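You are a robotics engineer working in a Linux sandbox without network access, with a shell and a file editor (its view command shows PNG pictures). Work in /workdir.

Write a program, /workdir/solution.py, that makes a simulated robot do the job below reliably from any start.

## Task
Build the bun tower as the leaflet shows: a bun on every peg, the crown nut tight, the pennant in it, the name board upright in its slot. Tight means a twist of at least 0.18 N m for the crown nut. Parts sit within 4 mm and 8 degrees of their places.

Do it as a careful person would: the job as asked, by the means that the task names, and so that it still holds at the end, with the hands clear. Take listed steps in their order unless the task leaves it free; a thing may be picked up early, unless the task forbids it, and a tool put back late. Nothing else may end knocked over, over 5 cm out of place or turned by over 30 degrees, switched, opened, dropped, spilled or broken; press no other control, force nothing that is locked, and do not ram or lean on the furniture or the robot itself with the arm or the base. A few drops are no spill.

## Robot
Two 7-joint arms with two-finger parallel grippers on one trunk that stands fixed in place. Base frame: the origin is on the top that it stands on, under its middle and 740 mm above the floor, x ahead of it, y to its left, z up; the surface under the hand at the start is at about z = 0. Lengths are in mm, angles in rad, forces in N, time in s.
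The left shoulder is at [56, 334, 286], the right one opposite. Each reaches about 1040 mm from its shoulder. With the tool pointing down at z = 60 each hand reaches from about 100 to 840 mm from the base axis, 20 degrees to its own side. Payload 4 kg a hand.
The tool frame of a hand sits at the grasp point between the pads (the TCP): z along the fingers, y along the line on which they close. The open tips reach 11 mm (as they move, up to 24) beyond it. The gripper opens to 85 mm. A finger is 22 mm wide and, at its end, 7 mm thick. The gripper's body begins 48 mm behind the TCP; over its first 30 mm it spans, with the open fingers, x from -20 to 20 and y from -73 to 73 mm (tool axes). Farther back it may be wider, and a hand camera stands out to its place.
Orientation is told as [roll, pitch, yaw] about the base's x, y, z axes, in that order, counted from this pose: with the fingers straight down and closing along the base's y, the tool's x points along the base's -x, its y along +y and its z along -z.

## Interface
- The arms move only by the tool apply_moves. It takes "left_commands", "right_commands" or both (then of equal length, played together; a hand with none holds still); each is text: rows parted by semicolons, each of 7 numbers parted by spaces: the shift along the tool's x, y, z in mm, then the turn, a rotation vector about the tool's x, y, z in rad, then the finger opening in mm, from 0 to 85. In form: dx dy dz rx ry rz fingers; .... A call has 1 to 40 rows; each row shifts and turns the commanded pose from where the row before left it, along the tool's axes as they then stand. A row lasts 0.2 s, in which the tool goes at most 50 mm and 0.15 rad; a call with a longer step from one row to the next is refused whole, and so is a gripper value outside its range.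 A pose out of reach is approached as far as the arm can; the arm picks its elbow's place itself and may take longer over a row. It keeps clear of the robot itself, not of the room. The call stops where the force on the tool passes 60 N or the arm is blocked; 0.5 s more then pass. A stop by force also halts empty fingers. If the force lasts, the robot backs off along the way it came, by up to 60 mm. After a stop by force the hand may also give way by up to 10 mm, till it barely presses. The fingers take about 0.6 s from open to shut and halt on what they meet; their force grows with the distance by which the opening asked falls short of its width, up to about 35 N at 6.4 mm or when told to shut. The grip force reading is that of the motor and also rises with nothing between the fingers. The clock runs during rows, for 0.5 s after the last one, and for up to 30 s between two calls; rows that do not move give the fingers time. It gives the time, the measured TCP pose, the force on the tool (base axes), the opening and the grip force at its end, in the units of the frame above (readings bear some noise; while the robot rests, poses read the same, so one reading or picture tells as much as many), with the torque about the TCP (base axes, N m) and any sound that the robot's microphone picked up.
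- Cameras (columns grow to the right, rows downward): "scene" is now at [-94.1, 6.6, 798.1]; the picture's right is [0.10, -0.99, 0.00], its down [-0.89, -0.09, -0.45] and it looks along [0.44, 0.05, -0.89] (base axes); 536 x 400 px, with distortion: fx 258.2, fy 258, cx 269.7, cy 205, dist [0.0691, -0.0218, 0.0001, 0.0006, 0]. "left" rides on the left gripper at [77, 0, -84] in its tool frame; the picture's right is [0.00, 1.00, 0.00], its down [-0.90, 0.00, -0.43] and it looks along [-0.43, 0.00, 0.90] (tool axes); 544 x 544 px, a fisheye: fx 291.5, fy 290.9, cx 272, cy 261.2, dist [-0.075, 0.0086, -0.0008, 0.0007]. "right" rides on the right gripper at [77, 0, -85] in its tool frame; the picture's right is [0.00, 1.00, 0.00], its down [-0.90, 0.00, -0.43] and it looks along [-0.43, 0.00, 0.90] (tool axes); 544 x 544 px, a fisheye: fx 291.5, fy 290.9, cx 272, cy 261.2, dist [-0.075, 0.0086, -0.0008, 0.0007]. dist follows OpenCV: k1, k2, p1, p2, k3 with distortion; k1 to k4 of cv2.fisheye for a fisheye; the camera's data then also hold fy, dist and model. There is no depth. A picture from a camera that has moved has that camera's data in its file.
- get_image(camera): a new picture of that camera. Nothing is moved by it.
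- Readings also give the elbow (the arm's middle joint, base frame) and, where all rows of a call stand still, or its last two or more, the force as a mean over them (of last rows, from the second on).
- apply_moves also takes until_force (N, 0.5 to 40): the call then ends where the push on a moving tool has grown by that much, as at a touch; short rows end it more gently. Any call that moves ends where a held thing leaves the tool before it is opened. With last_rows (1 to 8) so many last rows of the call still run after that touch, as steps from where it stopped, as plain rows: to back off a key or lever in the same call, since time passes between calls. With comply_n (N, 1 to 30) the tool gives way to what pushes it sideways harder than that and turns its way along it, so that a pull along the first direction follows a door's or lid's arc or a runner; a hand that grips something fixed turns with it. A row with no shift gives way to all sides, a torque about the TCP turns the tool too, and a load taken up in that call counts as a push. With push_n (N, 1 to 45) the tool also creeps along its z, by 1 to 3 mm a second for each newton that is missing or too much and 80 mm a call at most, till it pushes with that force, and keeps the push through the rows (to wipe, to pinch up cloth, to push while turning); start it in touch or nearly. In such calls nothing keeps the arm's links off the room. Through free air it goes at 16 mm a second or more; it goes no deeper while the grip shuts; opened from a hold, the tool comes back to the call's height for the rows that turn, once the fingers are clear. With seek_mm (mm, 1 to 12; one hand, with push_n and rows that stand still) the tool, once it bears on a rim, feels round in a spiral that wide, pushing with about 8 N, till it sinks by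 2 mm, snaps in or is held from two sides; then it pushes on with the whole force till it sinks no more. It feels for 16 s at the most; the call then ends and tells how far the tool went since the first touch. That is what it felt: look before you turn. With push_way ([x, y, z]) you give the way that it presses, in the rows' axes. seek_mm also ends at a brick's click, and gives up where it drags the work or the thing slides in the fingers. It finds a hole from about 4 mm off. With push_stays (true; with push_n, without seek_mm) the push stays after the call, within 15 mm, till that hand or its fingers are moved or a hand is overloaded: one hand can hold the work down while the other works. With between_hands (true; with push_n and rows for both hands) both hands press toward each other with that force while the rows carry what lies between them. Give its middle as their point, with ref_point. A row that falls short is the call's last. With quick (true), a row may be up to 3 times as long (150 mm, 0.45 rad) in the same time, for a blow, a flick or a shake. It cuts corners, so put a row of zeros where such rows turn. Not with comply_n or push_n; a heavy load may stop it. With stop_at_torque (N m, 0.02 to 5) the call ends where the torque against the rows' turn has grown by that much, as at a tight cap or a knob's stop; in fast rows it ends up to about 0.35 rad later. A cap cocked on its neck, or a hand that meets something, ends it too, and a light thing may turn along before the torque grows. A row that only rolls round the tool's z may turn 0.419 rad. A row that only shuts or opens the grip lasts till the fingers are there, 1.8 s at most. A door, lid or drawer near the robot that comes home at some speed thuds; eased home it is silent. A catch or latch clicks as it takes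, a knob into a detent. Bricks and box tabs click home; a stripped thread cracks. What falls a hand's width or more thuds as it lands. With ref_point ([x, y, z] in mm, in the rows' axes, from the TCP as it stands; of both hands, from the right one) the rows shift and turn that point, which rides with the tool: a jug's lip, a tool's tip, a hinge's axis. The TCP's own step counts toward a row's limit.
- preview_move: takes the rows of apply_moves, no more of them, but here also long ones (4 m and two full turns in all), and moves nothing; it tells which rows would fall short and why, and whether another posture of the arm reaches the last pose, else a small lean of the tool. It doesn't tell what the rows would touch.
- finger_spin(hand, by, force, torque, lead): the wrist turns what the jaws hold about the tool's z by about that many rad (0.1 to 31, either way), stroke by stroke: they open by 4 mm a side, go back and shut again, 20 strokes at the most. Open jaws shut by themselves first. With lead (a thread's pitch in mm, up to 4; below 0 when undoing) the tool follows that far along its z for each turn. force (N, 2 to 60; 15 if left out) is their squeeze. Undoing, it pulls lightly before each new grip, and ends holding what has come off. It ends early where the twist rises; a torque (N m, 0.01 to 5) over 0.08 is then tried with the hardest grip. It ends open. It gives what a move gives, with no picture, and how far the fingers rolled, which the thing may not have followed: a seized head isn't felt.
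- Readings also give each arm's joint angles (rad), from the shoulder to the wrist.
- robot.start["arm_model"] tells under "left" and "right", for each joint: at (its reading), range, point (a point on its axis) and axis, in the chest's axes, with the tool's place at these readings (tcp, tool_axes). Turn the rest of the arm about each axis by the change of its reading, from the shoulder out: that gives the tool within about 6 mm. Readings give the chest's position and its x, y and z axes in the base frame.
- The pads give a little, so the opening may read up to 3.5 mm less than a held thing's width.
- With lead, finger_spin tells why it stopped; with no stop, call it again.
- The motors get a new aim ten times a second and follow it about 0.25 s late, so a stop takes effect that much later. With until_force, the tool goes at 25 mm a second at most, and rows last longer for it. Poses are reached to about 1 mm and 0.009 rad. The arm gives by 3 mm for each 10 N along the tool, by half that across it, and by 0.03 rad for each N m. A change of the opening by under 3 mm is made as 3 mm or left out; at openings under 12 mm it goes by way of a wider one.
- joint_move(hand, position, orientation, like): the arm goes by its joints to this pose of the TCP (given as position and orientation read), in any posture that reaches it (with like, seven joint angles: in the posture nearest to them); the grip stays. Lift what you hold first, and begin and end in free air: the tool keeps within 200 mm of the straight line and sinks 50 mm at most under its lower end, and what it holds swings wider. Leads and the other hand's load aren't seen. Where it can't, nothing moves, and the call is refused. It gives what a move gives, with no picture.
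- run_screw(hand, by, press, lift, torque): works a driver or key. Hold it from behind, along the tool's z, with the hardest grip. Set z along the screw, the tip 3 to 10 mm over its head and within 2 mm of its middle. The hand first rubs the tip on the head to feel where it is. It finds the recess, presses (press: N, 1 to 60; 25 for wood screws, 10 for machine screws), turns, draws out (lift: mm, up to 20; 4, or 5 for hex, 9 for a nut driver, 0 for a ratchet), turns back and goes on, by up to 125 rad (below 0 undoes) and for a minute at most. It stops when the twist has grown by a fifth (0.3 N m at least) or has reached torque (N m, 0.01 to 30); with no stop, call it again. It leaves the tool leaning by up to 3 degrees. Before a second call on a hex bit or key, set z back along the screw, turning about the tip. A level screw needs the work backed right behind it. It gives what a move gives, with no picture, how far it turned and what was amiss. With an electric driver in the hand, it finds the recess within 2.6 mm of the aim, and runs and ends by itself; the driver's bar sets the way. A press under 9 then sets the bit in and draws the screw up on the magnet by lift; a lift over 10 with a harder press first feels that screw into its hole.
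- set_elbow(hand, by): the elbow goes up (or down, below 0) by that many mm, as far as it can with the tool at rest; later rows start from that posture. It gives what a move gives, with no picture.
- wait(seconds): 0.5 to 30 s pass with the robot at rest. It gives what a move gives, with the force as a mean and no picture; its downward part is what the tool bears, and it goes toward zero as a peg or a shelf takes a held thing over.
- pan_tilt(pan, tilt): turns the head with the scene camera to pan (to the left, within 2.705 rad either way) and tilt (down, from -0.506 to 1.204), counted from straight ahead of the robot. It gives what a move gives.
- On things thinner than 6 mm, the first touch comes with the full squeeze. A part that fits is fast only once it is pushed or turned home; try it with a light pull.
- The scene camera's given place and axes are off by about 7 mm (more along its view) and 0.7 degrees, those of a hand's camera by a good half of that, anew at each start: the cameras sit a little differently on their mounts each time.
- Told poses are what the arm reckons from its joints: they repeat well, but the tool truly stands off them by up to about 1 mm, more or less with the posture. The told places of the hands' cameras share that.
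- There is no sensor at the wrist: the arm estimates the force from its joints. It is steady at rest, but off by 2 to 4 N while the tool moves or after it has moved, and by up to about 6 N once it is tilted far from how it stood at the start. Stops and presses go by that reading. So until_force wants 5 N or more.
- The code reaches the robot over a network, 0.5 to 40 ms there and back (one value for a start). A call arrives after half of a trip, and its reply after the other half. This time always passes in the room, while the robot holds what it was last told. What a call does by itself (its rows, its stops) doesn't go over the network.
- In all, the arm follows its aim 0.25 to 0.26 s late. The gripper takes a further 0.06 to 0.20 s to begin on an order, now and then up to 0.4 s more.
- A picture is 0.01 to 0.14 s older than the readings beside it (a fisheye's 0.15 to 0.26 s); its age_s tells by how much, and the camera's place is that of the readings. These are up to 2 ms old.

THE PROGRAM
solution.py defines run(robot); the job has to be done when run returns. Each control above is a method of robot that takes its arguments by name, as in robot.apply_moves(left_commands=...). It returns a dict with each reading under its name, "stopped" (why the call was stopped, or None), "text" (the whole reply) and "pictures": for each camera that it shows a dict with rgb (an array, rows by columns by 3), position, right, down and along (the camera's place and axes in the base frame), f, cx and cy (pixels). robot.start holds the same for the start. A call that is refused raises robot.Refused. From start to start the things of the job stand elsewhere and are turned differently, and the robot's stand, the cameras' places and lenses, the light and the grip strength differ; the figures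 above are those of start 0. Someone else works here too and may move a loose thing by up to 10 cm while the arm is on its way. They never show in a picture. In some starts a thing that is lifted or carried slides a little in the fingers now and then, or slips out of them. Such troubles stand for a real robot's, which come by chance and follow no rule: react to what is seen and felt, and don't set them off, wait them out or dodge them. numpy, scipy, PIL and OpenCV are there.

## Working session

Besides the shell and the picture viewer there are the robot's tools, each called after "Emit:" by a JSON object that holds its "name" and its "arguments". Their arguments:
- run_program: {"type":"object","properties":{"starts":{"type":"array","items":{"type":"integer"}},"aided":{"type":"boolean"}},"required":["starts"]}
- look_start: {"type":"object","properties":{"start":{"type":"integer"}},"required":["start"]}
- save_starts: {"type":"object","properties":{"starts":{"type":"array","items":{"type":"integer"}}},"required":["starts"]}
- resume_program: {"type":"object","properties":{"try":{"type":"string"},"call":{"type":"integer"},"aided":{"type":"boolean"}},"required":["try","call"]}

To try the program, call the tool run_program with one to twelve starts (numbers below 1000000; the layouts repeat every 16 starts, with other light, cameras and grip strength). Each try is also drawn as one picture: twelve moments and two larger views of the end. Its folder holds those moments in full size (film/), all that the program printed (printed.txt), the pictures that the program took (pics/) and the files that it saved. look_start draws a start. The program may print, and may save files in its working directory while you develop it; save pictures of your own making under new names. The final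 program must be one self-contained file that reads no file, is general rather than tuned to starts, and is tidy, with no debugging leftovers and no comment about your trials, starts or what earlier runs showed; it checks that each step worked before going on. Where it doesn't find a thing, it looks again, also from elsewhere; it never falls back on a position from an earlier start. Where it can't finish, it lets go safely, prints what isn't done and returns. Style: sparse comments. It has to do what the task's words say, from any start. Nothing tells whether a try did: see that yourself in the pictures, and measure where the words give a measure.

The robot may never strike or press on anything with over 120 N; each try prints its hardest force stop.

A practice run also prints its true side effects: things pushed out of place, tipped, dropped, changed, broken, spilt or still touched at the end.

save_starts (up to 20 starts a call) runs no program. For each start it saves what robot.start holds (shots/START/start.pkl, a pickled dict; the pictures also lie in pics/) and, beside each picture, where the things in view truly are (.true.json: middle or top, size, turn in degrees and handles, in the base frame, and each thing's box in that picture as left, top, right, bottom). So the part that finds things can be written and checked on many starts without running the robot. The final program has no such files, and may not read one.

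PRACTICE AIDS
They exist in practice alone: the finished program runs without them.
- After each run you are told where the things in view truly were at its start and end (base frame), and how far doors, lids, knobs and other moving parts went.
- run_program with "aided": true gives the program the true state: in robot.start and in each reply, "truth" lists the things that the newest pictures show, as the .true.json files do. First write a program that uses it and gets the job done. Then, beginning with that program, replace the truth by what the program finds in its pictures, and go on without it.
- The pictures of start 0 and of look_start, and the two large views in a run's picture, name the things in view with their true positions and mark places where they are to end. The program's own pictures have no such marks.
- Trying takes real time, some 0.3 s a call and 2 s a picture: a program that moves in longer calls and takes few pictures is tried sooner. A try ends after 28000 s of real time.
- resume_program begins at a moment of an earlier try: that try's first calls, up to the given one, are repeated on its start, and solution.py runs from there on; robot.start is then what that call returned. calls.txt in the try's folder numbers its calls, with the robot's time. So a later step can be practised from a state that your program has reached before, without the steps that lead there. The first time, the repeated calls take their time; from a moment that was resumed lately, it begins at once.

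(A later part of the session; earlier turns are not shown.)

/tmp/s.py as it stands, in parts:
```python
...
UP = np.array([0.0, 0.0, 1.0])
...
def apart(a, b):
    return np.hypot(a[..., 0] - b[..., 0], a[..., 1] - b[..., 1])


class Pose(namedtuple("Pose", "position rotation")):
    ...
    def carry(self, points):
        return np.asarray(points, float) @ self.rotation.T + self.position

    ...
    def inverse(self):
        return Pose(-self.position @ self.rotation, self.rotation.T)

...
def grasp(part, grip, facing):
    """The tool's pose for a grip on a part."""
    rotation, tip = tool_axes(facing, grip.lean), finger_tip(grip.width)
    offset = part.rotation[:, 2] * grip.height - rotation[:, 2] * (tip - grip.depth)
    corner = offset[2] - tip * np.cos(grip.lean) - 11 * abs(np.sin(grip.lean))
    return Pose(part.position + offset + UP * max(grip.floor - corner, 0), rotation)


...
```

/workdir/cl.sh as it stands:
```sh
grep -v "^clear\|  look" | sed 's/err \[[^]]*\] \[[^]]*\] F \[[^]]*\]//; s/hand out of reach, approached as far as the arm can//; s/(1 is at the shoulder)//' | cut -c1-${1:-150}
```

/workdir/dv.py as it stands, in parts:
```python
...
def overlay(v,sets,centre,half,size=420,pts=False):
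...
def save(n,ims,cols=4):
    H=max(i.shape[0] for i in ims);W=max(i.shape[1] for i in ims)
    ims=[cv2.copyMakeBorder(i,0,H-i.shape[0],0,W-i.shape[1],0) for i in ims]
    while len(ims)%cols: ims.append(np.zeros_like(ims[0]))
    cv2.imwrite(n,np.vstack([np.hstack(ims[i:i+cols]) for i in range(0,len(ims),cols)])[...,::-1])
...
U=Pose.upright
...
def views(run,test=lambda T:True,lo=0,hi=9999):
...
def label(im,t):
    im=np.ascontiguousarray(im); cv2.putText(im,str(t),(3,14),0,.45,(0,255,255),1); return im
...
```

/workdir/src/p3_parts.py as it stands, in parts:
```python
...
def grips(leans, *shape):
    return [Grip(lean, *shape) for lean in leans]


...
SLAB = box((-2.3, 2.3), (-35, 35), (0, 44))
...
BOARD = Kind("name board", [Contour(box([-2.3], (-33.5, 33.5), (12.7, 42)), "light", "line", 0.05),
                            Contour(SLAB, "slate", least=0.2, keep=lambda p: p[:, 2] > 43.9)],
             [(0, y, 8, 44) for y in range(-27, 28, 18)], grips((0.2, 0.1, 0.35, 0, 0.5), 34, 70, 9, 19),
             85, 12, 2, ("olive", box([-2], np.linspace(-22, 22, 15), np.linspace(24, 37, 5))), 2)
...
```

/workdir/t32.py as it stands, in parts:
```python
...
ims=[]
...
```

```bash
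cd /workdir && n=$(grep -n "^install name" runs/032_start85/log.txt | head -1 | cut -d: -f1); sed -n "$((n-8)),+16p" runs/032_start85/log.txt | sh cl.sh 110; cat > t39.py <<'E'
from dv import *
run='032_start85'; ims=[]
vs=list(views(run,lambda T:apart(T.position,np.array([241,-276]))<15 and 100<T.position[2]<125))
k=vs[0].k; v0=[v for v in views(run,lo=k-8,hi=k-1)][-1]
hold=grasp(U((0,0,0)),BOARD.grips[1],np.pi).inverse()
for v in [v0]+vs[:2]:
    P=v.T@hold
    ims.append(label(overlay(v,[(SLAB,P),(BOARD.contours[0].points,P)],P.carry(22*UP),62,420),v.k))
save('v/a.png',ims,3)
E
python3 t39.py
```

```text
  893 r [ 148.4 -842.4  350. ]  g 85.2 q 0.6 1.6 1.2  
  901 l [266.4 -55.5 110.6]  g 84.8 q -0.6 0.9 0.5  
  905 l [264.7 -53.2  48.9]  g 84.8 q -0.5 0.8 0.4  
  907 l [264.7 -53.2  48.9]  g 69.9 q -0.5 0.8 0.4  
  908 l [264.7 -53.2 108.9]  g 69.9 q -0.6 0.9 0.5  
install name board None [ 241.4 -276.1    8. ]
  912 l [ 242.7 -276.1  115.4]  g 69.9 q -0.7 1.3 1.4  
in hand [ 2.8 -0.6  1.9] [ -3.1 -89.   -2.9] 0.54
tower True [ 346.1 -266.6    0. ] [5.  0.1 1.5] [  0.6   0.9 -68.9]
  914 l [ 243.3 -275.2   64.5]  g 69.9 q -0.7 1.2 1.4  
  914 l [ 243.2 -275.    65.3]  g 69.9 q -0.7 1.2 1.4  
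  916 l [ 243.6 -275.3   41.5]  g 69.9 q -0.7 1.2 1.4  stopped in row 3 (left hand): TOUCH
left 22.2
```

View /workdir/v/a.png

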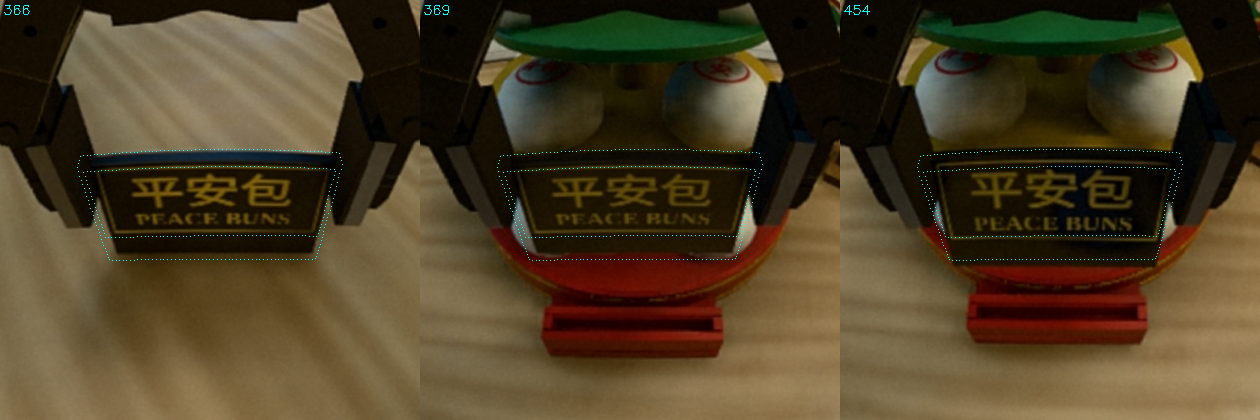

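```bash
cd /workdir && wc -l src/*.py && cat mk.sh && cat src/p0_head.py
```

```text
   74 src/p0_head.py
  166 src/p1_vision.py
  225 src/p2_arm.py
  108 src/p3_parts.py
  235 src/p4_find.py
  237 src/p5_table.py
  145 src/p6_plan.py
  482 src/p7_job.py
 1672 total
#!/bin/sh
# ./mk.sh [extra dev files]
cd /workdir; cat src/p*.py > /tmp/s.py; echo "def note(*a): return a" >> /tmp/s.py; python3 lint.py /tmp/s.py; cat src/p*.py devlog.py "$@" guard.py > solution.py; python3 lint.py solution.py | grep undefined
"""Build the bun tower: buns and tiers in the leaflet's order, then crown nut, pennant and name board."""
import contextlib
import itertools
from collections import Counter, namedtuple

import cv2
import numpy as np
from scipy import ndimage
from scipy.optimize import least_squares
from scipy.spatial.transform import Rotation

UP = np.array([0.0, 0.0, 1.0])


def unit(v):
    return v / (np.linalg.norm(v, axis=-1, keepdims=True) + 1e-12)


def wrap(angle, period=2 * np.pi):
    return (angle + period / 2) % period - period / 2


def turned(vector):
    return Rotation.from_rotvec(vector).as_matrix()


def heading(angle):
    return np.array([np.cos(angle), np.sin(angle), 0.0])


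def headings(count):
    return np.arange(count) * 2 * np.pi / count


def bearing(v):
    return np.arctan2(v[..., 1], v[..., 0])


def apart(a, b):
    return np.hypot(a[..., 0] - b[..., 0], a[..., 1] - b[..., 1])


class Pose(namedtuple("Pose", "position rotation")):
    @staticmethod
    def upright(position, yaw=0.0):
        return Pose(np.array(position, float), turned(UP * yaw))

    @property
    def yaw(self):
        return bearing(self.rotation[:, 0])

    @property
    def tilt(self):
        return np.arccos(np.clip(self.rotation[2, 2], -1, 1))

    def carry(self, points):
        return np.asarray(points, float) @ self.rotation.T + self.position

    def __matmul__(self, other):
        return Pose(self.carry(other.position), self.rotation @ other.rotation)

    def inverse(self):
        return Pose(-self.position @ self.rotation, self.rotation.T)

    def shifted(self, by):
        return Pose(self.position + by, self.rotation)

    def raised(self, by):
        return self.shifted(UP * by)

    def spun(self, angle):
        return Pose(self.position, self.rotation @ turned(UP * angle))
```

```bash
cd /workdir && cat src/p2_arm.py
```

```text
FINGERS_DOWN = np.diag([-1.0, 1.0, -1.0])
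UPPER_ARM, FOREARM, WRIST, NEAREST, FARTHEST, MOST_BEND = 420.8, 314.3, 309.5, 262.0, 715.0, 1.97
EASY_LEAN = 0.7  # leaning farther, the hand drags the elbow down and may flip the wrist
MAST = (-70, 0, 60, 900)
HAND_BODY = np.vstack([(0, 0, -95, 38), (0, 0, -130, 40), (77, 0, -84, 24), (55, 0, -115, 24),
                       box([0], [0], range(-175, -320, -45), [48])])


class Setback(Exception):
    """A step went wrong in a way that is worth a fresh look and another try."""


class Unfinished(Exception):
    """The job cannot be completed."""


def tool_axes(facing, lean=0.0):
    """Fingers down, the camera on the side `facing`, the wrist leaning to that side by `lean`."""
    out = heading(facing)
    x, z = np.cos(lean) * out - np.sin(lean) * UP, -np.sin(lean) * out - np.cos(lean) * UP
    return np.array([x, np.cross(z, x), z]).T


def rotation_vector(rotation):
    return Rotation.from_matrix(rotation).as_rotvec()


def angle_between(pose, other):
    return np.linalg.norm(rotation_vector(pose.rotation.T @ other.rotation))


def backed(pose, by):
    return pose.shifted(-by * pose.rotation[:, 2])


def steps(start, end, step=45.0):
    """The straight way from one pose on to another, in steps that a row can take."""
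    shift, turn = end.position - start.position, rotation_vector(start.rotation.T @ end.rotation)
    count = int(np.ceil(max(np.linalg.norm(shift) / step - 1e-6, np.linalg.norm(turn) / 0.145, 1e-6)))
    return [Pose(start.position + share * shift, start.rotation @ turned(share * turn))
            for share in np.arange(1, count + 1) / count]


def finger_tip(gap):
    return np.interp(gap, (0, 22, 44, 68, 85), (23.7, 24, 21.8, 16.7, 10.6))


def hand_shape(gap):
    """Spheres (x, y, z, radius) in the tool's frame that cover the hand, its camera and the wrist."""
    tip, half = finger_tip(gap), gap / 2
    finger = [(x, half + 3.5, tip - back, 3.6) for x in (-7.5, 0, 7.5) for back in (3.5, 14, 25)]
    for side in (-1, 1):
        finger += [(5 * side, half + 11, tip - 38, 9), (10 * side, half + 22, tip - 52, 10),
                   (10 * side, half / 2 + 14, -60, 10), (5 * side, 55, -72, 15)]
    return np.vstack([finger, np.multiply(finger, (1, -1, 1, 1)), HAND_BODY])


def lowest(shape, pose):
    return min(pose.carry(shape[:, :3])[:, 2] - shape[:, 3])


class Arm:
    def __init__(self, robot, name):
        self.robot, self.name = robot, name
        self.inward = 1 if name == "right" else -1
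        self.shoulder = np.array([60.0, -330.0 * self.inward, 286.0])
        self.mount, self.marks = np.zeros(6), []
        self.opening = 85.0
        self.read(robot.start)
        self.aim = self.pose

    def read(self, reply):
        self.reply = reply
        rotation = Rotation.from_euler("xyz", reply[self.name + "_orientation"]).as_matrix() @ FINGERS_DOWN
        self.pose = Pose(np.array(reply[self.name + "_position"], float), rotation)
        self.gap = reply[self.name + "_finger_gap"]
        self.force = np.array(reply[self.name + "_force"], float)
        self.joints = reply[self.name + "_joint angles"]

    def polar(self, pose):
        """The wrist's azimuth and distance from the shoulder's axis, and the hand's turn against that azimuth."""
        wrist = backed(pose, WRIST).position - self.shoulder
        return bearing(wrist), np.hypot(*wrist[:2]), wrap(bearing(pose.rotation[:, 0]) - bearing(wrist))

    def forearm(self, pose):
        """The wrist's distance from the shoulder and the forearm's slope, with the elbow up."""
        wrist = backed(pose, WRIST).position - self.shoulder
        stretch = np.linalg.norm(wrist)
        crook = np.arccos(np.clip((FOREARM ** 2 + stretch ** 2 - UPPER_ARM ** 2) / (2 * FOREARM * stretch), -1, 1))
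        return stretch, np.arcsin(wrist[2] / stretch) - crook

    def spare_reach(self, pose):
        (azimuth, radius, _), (stretch, slope) = self.polar(pose), self.forearm(pose)
        forearm, line = tool_axes(azimuth, -slope)[:, 0], unit(backed(pose, WRIST).position - self.shoulder)
        tool = pose.rotation[:, 2]
        bend, off_line, crook = np.arccos(np.clip([tool @ forearm, tool @ line, forearm @ line], -1, 1))
        # Wherever the elbow goes, the wrist stays bent by off_line - crook; straight, it could flip.
        bend = min(MOST_BEND - bend, off_line - crook - 0.1)
        return min(stretch - NEAREST, FARTHEST - stretch, radius - 150, 250 * bend, 200 * (2.2 - abs(azimuth)))

    def station(self, azimuth, radius, turn, z):
        azimuth, turn = azimuth * self.inward, turn * self.inward
        position = self.shoulder + radius * heading(azimuth)
        return Pose(np.array([*position[:2], z]), tool_axes(azimuth + turn))

    def rows(self, poses, step):
        way = [self.aim]
        for pose in poses:
            way += steps(way[-1], pose, step)
        moves = (start.inverse() @ end for start, end in zip(way, way[1:]))
        return [(*move.position, *rotation_vector(move.rotation)) for move in moves]

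    def text(self, rows):
        return ";".join(" ".join(f"{value:.5f}" for value in (*row, self.opening)) for row in rows)

    def move(self, *poses, step=45.0, rest=0, **options):
        """Go through the poses in straight lines; False if the arm was stopped or fell short."""
        rows = self.rows(poses, step) + [(0,) * 6] * rest
        for first in range(0, len(rows), 40):
            self.read(self.robot.apply_moves(**{self.name + "_commands": self.text(rows[first:first + 40])}, **options))
            if self.reply["stopped"] or "out of reach" in self.reply["text"]:
                self.aim = self.pose
                return False
        self.aim = poses[-1] if poses else self.aim
        drift = self.pose.position - self.aim.position
        astray = np.linalg.norm(drift) > 12 or angle_between(self.pose, self.aim) > 0.05
        if astray or "push_n" in options:
            self.aim = self.pose
        elif np.linalg.norm(drift) > 1.6:
            self.aim = self.aim.shifted(0.7 * drift)
        return not astray

    def sweep(self, route, **options):
        """Follow a route, halting now and then to raise the elbow if the hand leans far at one of its ends."""
        stride = 5 if np.pi - min(self.aim.tilt, route[-1].tilt) > EASY_LEAN else len(route)
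        while len(route) > stride:
            if not self.move(*route[:stride], **options):
                return False
            self.raise_elbow()
            route = route[stride:]
        return self.move(*route, rest=2, **options)

    def has_struck(self):
        return any(words in (self.reply["stopped"] or "") for words in ("blocked", "force"))

    def is_flipped(self):
        return self.joints[5] < 0

    def is_wound(self):
        return self.is_flipped() or abs(self.joints[0]) > 2.7 or abs(self.joints[2]) > 1.9

    def raise_elbow(self):
        """Undo a sideways lean of the elbow, but not all of it where its highest place is behind the shoulder."""
        slope = self.forearm(self.pose)[1]
        ahead = self.polar(self.pose)[1] - FOREARM * np.cos(slope) > 80
        sag = backed(self.pose, WRIST).position[2] - FOREARM * np.sin(slope) - self.reply[self.name + "_elbow"][2]
        if (sag > 60 or ahead and abs(self.joints[2]) > 0.9) and self.joints[1] > 0 and not self.is_flipped():
            with contextlib.suppress(self.robot.Refused):
                self.read(self.robot.set_elbow(hand=self.name, by=300 if ahead else float(min(sag - 30, 300))))
                self.aim = self.pose
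                note("elbow", round(sag), ahead, self.reply[self.name + "_joint angles"], self.reply["stopped"])

    def unwind(self, azimuth):
        """Take the plain posture at a station near the shoulder; a flipped wrist is first straightened and rolled."""
        station = self.station(azimuth, 380, 0, 360)
        azimuth, slope = self.polar(station)[0], self.forearm(station)[1]
        plain = [azimuth, 0.2, 0, 1.4 - slope, 0, np.pi / 2 + slope, 0]
        straight = backed(Pose(backed(station, WRIST).position, tool_axes(azimuth, -plain[5])), -WRIST)
        stages = [(straight, [*self.joints[:5], 0, self.joints[6]]), (straight, [*plain[:5], 0, 0]), *2 * [(station, plain)]]
        for pose, like in stages if self.is_flipped() else stages[-1:]:
            angles = Rotation.from_matrix(pose.rotation @ FINGERS_DOWN).as_euler("xyz")
            with contextlib.suppress(self.robot.Refused):
                self.read(self.robot.joint_move(hand=self.name, position=pose.position.tolist(),
                                                orientation=angles.tolist(), like=list(map(float, like))))
                note("unwind", np.array(self.joints), self.reply["stopped"])
        self.aim = self.pose

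    def fingers(self, opening):
        self.opening = opening
        self.move(rest=2)

    def spin(self, angle):
        """Turn the nut; gives how far that takes it down its thread, and whether it ended at the full twist."""
        lead = float(np.copysign(PITCH, angle))
        self.read(self.robot.finger_spin(hand=self.name, by=angle, force=30, torque=TWIST, lead=lead))
        self.aim, self.opening = self.pose, self.gap
        return lead * abs(self.reply["fingers rolled"]) / (2 * np.pi), "twist" in (self.reply["stopped"] or "")

    def path(self, goal, height, straighten, fits):
        """At `height`, from over the hand to over the goal: round the shoulder, and not past the wrist's stop."""
        ends = []
        for pose in (self.aim, goal):
            tilt = rotation_vector(tool_axes(pose.yaw).T @ pose.rotation)
            tilt *= EASY_LEAN / max(np.linalg.norm(tilt), EASY_LEAN)
            ends.append(np.array([*self.polar(Pose(pose.position, tool_axes(pose.yaw) @ turned(tilt))), *tilt]))
        wound = 0 if self.is_flipped() else self.inward * self.joints[6]
        ends[0][2] = wound + wrap(ends[0][2] - wound)
        nearest = ends[0][2] + wrap(ends[1][2] - ends[0][2])
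        ends[1][2] = nearest if abs(nearest) < 3.3 else ends[1][2]
        change = ends[1] - ends[0]
        sweep = abs(change[0] + change[2]) + np.linalg.norm(change[3:])
        count = int(max(sweep / 0.14, np.hypot(change[0] * max(ends[0][1], ends[1][1]), change[1]) / 43)) + 1
        poses = []
        for k, (azimuth, radius, turn, *tilt) in enumerate(np.linspace(*ends, count + 1)):
            rotation = tool_axes(azimuth + turn) @ turned(np.multiply(tilt, 1 - straighten * np.sin(np.pi * k / count)))
            place = (self.shoulder + radius * heading(azimuth) + WRIST * rotation[:, 2]) * (1, 1, 0) + height * UP
            drawn_in = (Pose(place - by * heading(azimuth), rotation) for by in np.arange(0, radius - 300, 5))
            poses.append(next(filter(fits, drawn_in), Pose(place, rotation)))
        return poses

    def picture(self):
        return View(self.robot.get_image(camera=self.name)["pictures"][self.name], self.mount)

    def calibrate(self, view, seen):
        for thing, pose in seen:
            if thing.kind.turns > 2:
                point = pose.position + UP * thing.kind.contours[0].points[:, 2].max()
                blur = np.hypot(0.4, 0.3 * view.pixel_size(point))
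                self.marks.append((thing.serial, *view.told, (point - view.position) @ view.axes, point[2], blur))
        if self.marks:
            self.mount = mount_error(self.marks)
```

```bash
cd /workdir && cat src/p7_job.py
```

```text
class Load:
    """A part in a hand; `hold` is its pose in the tool's frame."""

    def __init__(self, arm, thing):
        self.arm, self.width, self.refusals = arm, arm.gap, 0
        self.kind, self.taken_as, self.origin = thing.kind.part or thing.kind, thing.kind, thing.pose
        view = arm.picture()
        middle = arm.pose.inverse().carry(thing.pose.carry(UP * thing.kind.grips[0].height))
        centred = thing.pose.shifted(-arm.pose.rotation[:, 1] * middle[1])
        turn = 0.05 * (self.kind.turns < 3)
        pose, _ = fit(view, thing.kind.contours, centred, (2, 2, 0, 0, 0, turn), reach=2.5)
        self.hold = arm.pose.inverse() @ pose @ thing.kind.lie
        self.bias = self.measure(view)[0].inverse() @ self.hold

    def measure(self, view):
        """The part's pose in the tool's frame; it is taken to have tipped only where a mere slide fits worse."""
        tool, pivot = self.arm.pose, self.kind.grips[0].height
        slid, tipped = (fit(view, self.kind.contours, tool @ self.hold, (0, 0.7, 5, 0.2 * tip, tip, 0.2 * tip),
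                            tool.rotation, pivot, reach=4) for tip in (0, 0.15))
        pose, share = tipped if tipped[1] > slid[1] + 0.1 else slid
        return tool.inverse() @ pose, share

    def follow(self, view):
        """Take up any slide in the fingers; False if the part no longer sits where it can be seated."""
        seen, share = self.measure(view)
        change = self.hold.inverse() @ seen @ self.bias
        note("in hand", change.position, rotation_vector(change.rotation) * 1000, round(share, 2))
        if share > 0.4 and (np.linalg.norm(change.position) > 1.0 or change.tilt > 0.03):
            self.hold = seen @ self.bias
        if self.kind.name in TIERS:
            turn = peg_turn(view, TIERS[self.kind.name], self.arm.pose @ self.hold, 0.25)
            note("tier turn", turn and round(np.degrees(turn), 1))
            self.hold = self.hold.spun(turn or 0.0)
        return share > 0.4

    def tool_for(self, place, turn=0.0):
        return place.spun(turn) @ self.hold.inverse()

    def resting(self):
        """The kind as which the part is set down, and its hold as such: upright where it will stand, else as it lay."""
        if self.taken_as.part and self.kind.turns > 2:
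            hold, tilt = stance(self.kind, self.hold)
            if tilt < MOST_TILT + 0.1:
                return self.kind, hold
        return self.taken_as, self.hold @ self.taken_as.lie.inverse()

    def shape(self):
        part = part_shape(self.kind)
        return np.vstack([hand_shape(self.width), np.c_[self.hold.carry(part[:, :3]), part[:, 3]]])


class Builder:
    # (azimuth, distance from the shoulder, turn of the hand), mirrored for the left arm
    STATIONS = {"left": [(0.65, 430, -2.3), (0.15, 500, 0), (-0.2, 380, 2.2)],
                "right": [(0.9, 420, 2.2), (0.55, 520, 0.3), (0, 380, -2), (-0.55, 500, 0), (-1.2, 450, 0)]}
    MORE_STATIONS = [(azimuth, radius, turn) for radius, turn in ((560, 1.6), (300, 0), (560, -1.6), (400, 2.6))
                     for azimuth in (-1.5, -1.0, -0.5, 0, 0.5, 1.0, 1.4)]

    def __init__(self, robot):
        self.robot = robot
        self.arms = [Arm(robot, "left"), Arm(robot, "right")]
        self.table = Table()
        self.planner = Planner(self.table, self.arms)
        self.load = self.seat = None
        self.parked, self.screwed, self.knocks = set(), 0.0, 0

    def build(self):
        self.survey()
        for self.seat in leaflet():
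            self.table.mislaid = None
            self.persist(self.fill, 24, f"the {self.seat.kind.name} could not be seated")
            if self.seat.kind is NUT:
                self.persist(self.tighten, 4, "the crown nut could not be tightened")

    def persist(self, step, tries, failure):
        for _ in range(tries):
            try:
                if step(self.seat):
                    return
            except Setback as setback:
                print(f"{self.seat.kind.name}: {setback}")
        raise Unfinished(failure)

    def fill(self, seat):
        """One more step toward having a part on its seat; True once it is there."""
        if not self.load:
            self.fetch(seat)
        else:
            self.load.arm.move(rest=3)
            if not self.holds():
                return self.recover(seat)
        return self.install(seat)

    # Moving and looking

    def travel(self, arm, goal):
        for other in self.arms:
            if other is not arm and other not in self.parked:
                self.park(other)
        self.parked.discard(arm)
        self.go(arm, goal)

    def go(self, arm, goal):
        arm.raise_elbow()
        if arm.is_wound():
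            azimuth, _, turn = np.multiply(arm.polar(arm.aim), arm.inward)
            azimuth = np.clip(azimuth, -1.2, -1.2 if arm.is_flipped() else 0.8)
            with contextlib.suppress(Setback):
                self.follow_route(arm, arm.station(azimuth, 312, np.copysign(1.5, turn), 360))
            if arm.pose.position[2] > 330 and self.table.to_wall(arm.pose.position) > 120 + 110 * arm.is_flipped():
                arm.unwind(azimuth)
        self.follow_route(arm, goal)

    def follow_route(self, arm, goal):
        shape = self.load.shape() if self.load and self.load.arm is arm else hand_shape(arm.opening)
        start, (route, clear) = arm.aim, self.planner.route(arm, shape, goal)
        note("clear" if clear else "CREEP")
        if arm.sweep(route, **({} if clear else {"until_force": 12})):
            return
        if arm.has_struck():
            way = np.array([pose.position for pose in (start, *route)]) - arm.pose.position
            back = way[max(np.argmin(np.linalg.norm(way, axis=1)) - 1, 0)]
            arm.move(arm.pose.shifted(30 * unit(back)), step=15, rest=2)
            self.knocks += 1
            if self.knocks > 2:
                raise Unfinished("the hands keep meeting something that they do not see")
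        if not self.load or self.holds():
            self.planner.failures.append((arm, goal))
        if self.load:
            self.load.refusals += 0.5
        raise Setback(f"the {arm.name} arm stopped on its way")

    def park(self, arm):
        poses = [arm.station(azimuth, radius, 1.0, 350) for radius in (520, 380) for azimuth in (-1.4, -1.7)]
        try:
            self.go(arm, next((pose for pose in poses if self.is_open(pose)), poses[-1]))
        except Setback:
            if arm.polar(arm.pose)[0] * arm.inward > -0.6:
                raise
        self.parked.add(arm)

    def is_open(self, pose):
        return self.table.clearance(hand_shape(85), [pose])[0] > 15

    def study(self, arm, view):
        arm.calibrate(view, self.table.take_in(view))
        return view

    def look(self, arm):
        return self.study(arm, arm.picture())

    def visit(self, arm, pose):
        """Look from a pose; None if it cannot be reached."""
        try:
            arm.opening = 85.0
            self.travel(arm, pose)
        except Setback:
            return None
        return self.look(arm)

    def inspect(self, place, distance, arms=None):
        """Look at a place from three sides in turn."""
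        for side in (0.0, 2.1, -2.1):
            nearest = min(arms or self.arms, key=lambda arm: apart(arm.shoulder, place))
            found = self.planner.viewpoint(arms or self.arms, place, distance, bearing(place - nearest.shoulder) + side)
            view = found and self.visit(*found)
            if view:
                yield view

    def survey(self):
        pictures = self.robot.start["pictures"]
        scene = View(pictures["scene"])
        self.table.carve(scene)
        taken = [(arm, pictures[arm.name]) for arm in self.arms]
        for arm, picture in taken:
            self.study(arm, View(picture))
            arm.move(arm.aim.raised(max(340 - arm.aim.position[2], 0)))
        for arm in self.arms:
            for station in self.STATIONS[arm.name]:
                pose = arm.station(*station, 335)
                view = self.is_open(pose) and self.visit(arm, pose)
                taken += [(arm, view.picture)] if view else []
            buns = [thing.pose.position for thing in self.table.things if thing.kind is BUN]
            if buns:
                handy = arm.shoulder + 430 * heading(0.5 * arm.inward)
                views = self.inspect(min(buns, key=lambda place: apart(place, handy)), 150, [arm])
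                taken += [(arm, view.picture) for view in views]

        # Start afresh, now that it is known how the cameras sit.
        self.table = self.planner.table = Table()
        self.table.carve(scene)
        mounts = {arm: arm.mount for arm in self.arms}
        for arm in self.arms:
            arm.marks.clear()
        for arm, picture in taken:
            self.study(arm, View(picture, mounts[arm]))
        base = self.search(BASE)[0]
        self.table.things.remove(base)
        self.table.base = base.pose

    def trace(self, kind, *places):
        """Look at the places in turn till one more part of a kind is known, however it lies."""
        self.table.mislaid = kind
        known = set(self.table.things)
        for place in places:
            for _ in self.inspect(place * (1, 1, 0), 220):
                pass
            if any(thing.kind.name == kind.name and thing.votes > 0.9 for thing in set(self.table.things) - known):
                return

    def search(self, kind):
        """The loose things of a kind; if none is known, look all over the table."""
        stations = itertools.product(reversed(self.arms), self.MORE_STATIONS)
        while not self.table.candidates(kind):
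            self.table.mislaid = self.table.base and kind
            arm, station = next(stations, (None, None))
            if not arm:
                raise Unfinished(f"no {kind.name} is to be found")
            pose = arm.station(*station, 290)
            if self.is_open(pose):
                self.visit(arm, pose)
        return self.table.candidates(kind)

    # Taking a part

    def choose(self, seat):
        picks = []
        for thing in self.search(seat.kind)[:5]:
            pick = self.planner.pick(thing, seat)
            if pick and (pick.effort < 4 or thing.pose.position[2] > 20):
                return pick
            picks += [pick] if pick else []
        return min(picks, key=lambda pick: pick.effort, default=None)

    def fetch(self, seat):
        pick = self.choose(seat)
        thing = pick.thing if pick else self.search(seat.kind)[0]
        if not pick or pick.effort > RELAY and not thing.inspected:
            # What seems to be in the way may only be space that has not been seen yet.
            thing.inspected = True
            for place in (thing.pose.position, self.table.base.position):
                for _ in self.inspect(place, 340):
                    pass
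            pick = self.choose(seat)
        if not pick:
            self.table.forget(thing)
            self.trace(seat.kind, thing.pose.position)
            raise Setback("no way to take it was seen")
        self.take(pick, seat)

    def take(self, pick, seat):
        _, thing, arm, grip, facing = pick
        kind = thing.kind
        note("take", kind.name, thing.pose.position, arm.name, grip.lean, round(wrap(facing), 2), round(pick.effort, 1), "FALLEN %d" % np.degrees((thing.pose @ kind.lie).tilt) if kind.part else "")
        arm.opening = kind.opening
        planned = grasp(thing.pose, grip, facing)
        self.travel(arm, backed(planned, HOVER))
        if not thing.shows_in(self.look(arm)):
            self.table.forget(thing)
            if seat.kind is not BUN and not any(t.votes > 0.7 for t in self.table.candidates(seat.kind)):
                self.planner.failures.append((arm, planned))
                self.trace(seat.kind, thing.pose.position)
            raise Setback("it is not where it was")
        goal = grasp(thing.pose, grip, facing + wrap(thing.pose.yaw - facing, np.pi) * (kind.sides == 2))
        moved = thing.kind is not kind or np.linalg.norm(goal.position - planned.position) > 12
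        if moved or self.planner.picking(arm, thing, goal) == np.inf:
            raise Setback("it has to be taken another way")
        reached = arm.move(backed(goal, HOVER - 10), goal, step=5, until_force=9)
        reached = reached or np.linalg.norm(arm.pose.position - goal.position) < 2.5
        if reached:
            arm.fingers(0)
        tapered = kind.part and kind.part.turns == FACINGS
        if not reached or abs(arm.gap - grip.width) > (0.3 * grip.width if tapered else 3):
            arm.fingers(kind.opening)
            arm.move(backed(arm.pose, HOVER), rest=2)
            self.planner.failures.append((arm, goal))
            self.look(arm)
            raise Setback("the fingers did not close on it")
        self.table.forget(thing)
        self.load = Load(arm, thing)
        if not arm.move(arm.aim.raised(5), arm.aim.raised(20), arm.aim.raised(LIFT), step=15) or not self.holds():
            raise Setback("it did not come up")

    def holds(self):
        return self.load.arm.gap > 0.62 * self.load.width

    def recover(self, seat):
        """Find a part that has left the fingers; True if it dropped onto its seat."""
        arm, origin, place = self.load.arm, self.load.origin.position, self.table.place_of(seat)
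        here = arm.pose.position
        print(f"{seat.kind.name}: it fell from the fingers")
        self.load = None
        arm.fingers(seat.kind.opening)
        if apart(here, place.position) < 40:
            self.table.built.append(seat)
            if any(sits_at(view, seat.kind, self.table.place_of(seat)) for view in self.inspect(place.position, 190)):
                self.table.things = [t for t in self.table.things if apart(t.pose.position, place.position) > 15]
                return True
            self.table.built.pop()
        self.trace(seat.kind, here, (here + origin) / 2, place.position, origin)
        return False

    # Seating a part

    def install(self, seat):
        load, arm, kind = self.load, self.load.arm, seat.kind
        turn = self.planner.turn_to_seat(load, seat)
        if turn is None or load.refusals > 1:
            return self.set_aside(seat)
        hover = load.tool_for(self.table.place_of(seat), turn).raised(kind.entry + LOOK_UNDER)
        note("install", kind.name, seat.peg, self.table.place_of(seat).position)
        self.travel(arm, hover)
        view = arm.picture()
        if not load.follow(view):
            load.refusals = 2
            raise Setback("it has shifted in the fingers")
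        if not (self.table.follow_slot(view) if kind is BOARD else self.table.follow_tower(view, 0.35)):
            note("T?")
        goal = load.tool_for(self.table.place_of(seat), turn)
        note("tower", True, self.table.base.position, np.degrees([self.table.base.yaw, *self.table.twists[1:]]), goal.position - hover.position)
        if apart(goal.position, hover.position) > 12:
            raise Setback("its seat is not where it was")
        if not (self.find_slot(goal) if kind is BOARD else self.insert(goal)):
            load.refusals += 1
            arm.move(arm.aim.raised(hover.position[2] - arm.aim.position[2]), step=15)
            raise Setback("it did not go in")
        if kind is BUN and seat.deck:
            self.square_tier(seat)
        self.let_go()
        return self.confirm(arm, seat)

    def lower(self, arm, goal, entry, aside=(0, 0)):
        """Straight down till the part bears, slowly where it enters and where it lands; gives the height left."""
        heights, height = [], arm.aim.position[2] - goal.position[2]
        while height > -3:
            height -= 5 if 12 < height < entry - 6 or height > entry + 10 else 2
            heights.append(height)
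        if heights:
            place = arm.aim.position[:2] + aside
            arm.move(*(Pose(np.r_[place, goal.position[2] + z], arm.aim.rotation) for z in heights), until_force=6)
        return arm.pose.position[2] - goal.position[2]

    def aim_above(self, goal, height):
        """Bring the held part over its seat, making up for what the arm falls short by."""
        arm, hold, above = self.load.arm, self.load.hold, goal.raised(height + 2)
        arm.move(above, step=12, rest=1)
        miss = (arm.pose @ hold).position - (above @ hold).position
        twist = rotation_vector(arm.pose.rotation @ above.rotation.T) * UP
        arm.move(Pose(arm.aim.position - 0.8 * miss * (1, 1, 0) - 2 * UP, turned(-0.6 * twist) @ above.rotation))

    def press_home(self, goal):
        """Lower again and again, giving way sideways, while the part still sinks; gives the height left."""
        arm, left = self.load.arm, np.inf
        at_rest = arm.force
        while True:
            aside = np.clip(0.35 * (arm.force - at_rest)[:2], -1.2, 1.2)
            before, left = left, self.lower(arm, goal, self.load.kind.entry, aside)
            note("left", round(left, 1))
            if not self.holds():
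                raise Setback("it left the fingers")
            if left < 0.8 or before - left < 0.5:
                return left

    def insert(self, goal):
        arm, kind = self.load.arm, self.load.kind
        self.aim_above(goal, kind.entry + 6)
        if self.press_home(goal) < (0.8 if kind is NUT else 3.5):
            return True
        arm.move(rest=2, push_n=6, seek_mm=4, push_way=(-UP @ arm.aim.rotation).round(4).tolist())
        return self.press_home(goal) < (1.3 if kind is NUT else 4.5)

    def find_slot(self, goal):
        """Try the board at small steps round the slot; feeling for it would tip the board in the fingers."""
        arm = self.load.arm
        steps = np.vstack([box(np.arange(-3, 4) * 1.2, [0], [0]), box((-1.8, -0.6, 0.6, 1.8), (-1.3, 1.3), [0])])
        for step in sorted(steps, key=np.linalg.norm):
            self.aim_above(goal.shifted(self.table.base.rotation @ step), BOARD.entry + 4)
            left = self.press_home(goal)
            if abs(left) < 4.5:
                return True
            arm.move(arm.aim.raised(BOARD.entry + 6 - left), step=8)
        return False

    def square_tier(self, seat):
        """A tier turns freely on the rod: take it by the bun just set to where the leaflet has it."""
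        arm, ideal = self.load.arm, self.table.base @ seat.pose
        along = unit(np.cross(UP, ideal.position - self.table.base.position))
        shift = along @ (ideal.position - (arm.pose @ self.load.hold).position)
        note("square", round(shift, 1))
        if abs(shift) > 0.8:
            arm.move(arm.aim.shifted(along * (shift + 0.5 * np.sign(shift))).raised(1), step=2, rest=1)
            self.table.twists[seat.deck] = 0.0

    def let_go(self):
        arm, opening = self.load.arm, self.load.kind.opening
        self.load = None
        arm.fingers(opening)
        self.withdraw(arm)

    @staticmethod
    def withdraw(arm):
        arm.move(backed(arm.aim, 10), backed(arm.aim, HOVER), step=20, rest=2)

    def put_down(self, seat):
        """Set the held part on the table, or the pennant back into its rack; gives the place."""
        arm, (kind, hold) = self.load.arm, self.load.resting()
        goal = self.load.tool_for(self.load.origin) if kind is PENNANT else self.planner.spare_place(arm, kind, hold, seat)
        if goal is None:
            goal = self.load.tool_for(self.load.origin @ self.load.taken_as.lie)
        note("down", (goal @ hold).position, "lying" if kind.part else "")
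        self.travel(arm, goal.raised(35))
        self.lower(arm, goal, 0)
        self.let_go()
        return (goal @ hold).position

    def set_aside(self, seat):
        arm, known = self.load.arm, set(self.table.things)
        tumbled = self.load.taken_as.part
        place = self.put_down(seat)
        if not tumbled:
            self.look(arm)
        if not any(thing.kind is seat.kind for thing in set(self.table.things) - known):
            self.trace(seat.kind, place)
        return False

    def confirm(self, arm, seat):
        colour, patch = seat.kind.patch
        self.table.built.append(seat)
        place = self.table.place_of(seat).position
        for view in itertools.chain([self.look(arm)], self.inspect(place, 190)):
            note("confirm", round(float(view.share(colour, self.table.place_of(seat).carry(patch))), 2), sits_at(view, seat.kind, self.table.place_of(seat)))
            if view.share(colour, self.table.place_of(seat).carry(patch)) > 0.3:
                return True
        self.table.built.pop()
        self.trace(seat.kind, place)
        raise Setback("it is not on its seat")

    def tighten(self, seat):
        """Spin the nut down its thread; True once it bears the full twist, and not from a jam on the way."""
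        place = self.table.place_of(seat)
        tools = [grasp(place, NUT.grips[0], facing) for facing in headings(FACINGS)]
        arm, tool = min(itertools.product(self.arms, tools),
                        key=lambda way: self.planner.seating(way[0], seat, way[1]) + (way[0] in self.parked))
        arm.opening = NUT.opening
        self.travel(arm, tool.raised(HOVER))
        self.look(arm)
        tool = tool.shifted(self.table.place_of(seat).position - place.position)
        tight = False
        if arm.move(tool.raised(HOVER - 10), tool.raised(-self.screwed), step=5, until_force=9):
            for _ in range(5):
                arm.move(Pose(tool.position - UP * self.screwed, tool_axes(arm.pose.yaw)), step=3, rest=1)
                sunk, tight = arm.spin(12.6)
                self.screwed = min(self.screwed + sunk, THREAD)
                note("spin", arm.pose.position, arm.reply["stopped"], arm.reply.get("fingers rolled"))
                if tight or sunk < 0.2:
                    break
            if tight and self.screwed < THREAD / 2:
                self.screwed, tight = max(self.screwed + arm.spin(-6.3)[0], 0), False
        arm.fingers(NUT.opening)
        self.withdraw(arm)
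        if not tight:
            self.planner.failures.append((arm, tool))
        return tight

    def finish(self):
        if self.load:
            with contextlib.suppress(Setback, Unfinished):
                self.put_down(self.seat)
        for arm in self.arms:
            with contextlib.suppress(Setback, Unfinished):
                self.park(arm)


def run(robot):
    builder = Builder(robot)
    try:
        builder.build()
        print("The bun tower is built.")
    except (Unfinished, robot.Refused) as reason:
        missing = Counter(seat.kind.name for seat in list(leaflet())[len(builder.table.built):])
        print(f"Not done: {reason}. Not on the tower: " + ", ".join(f"{n} x {name}" for name, n in missing.items()))
    builder.finish()
```

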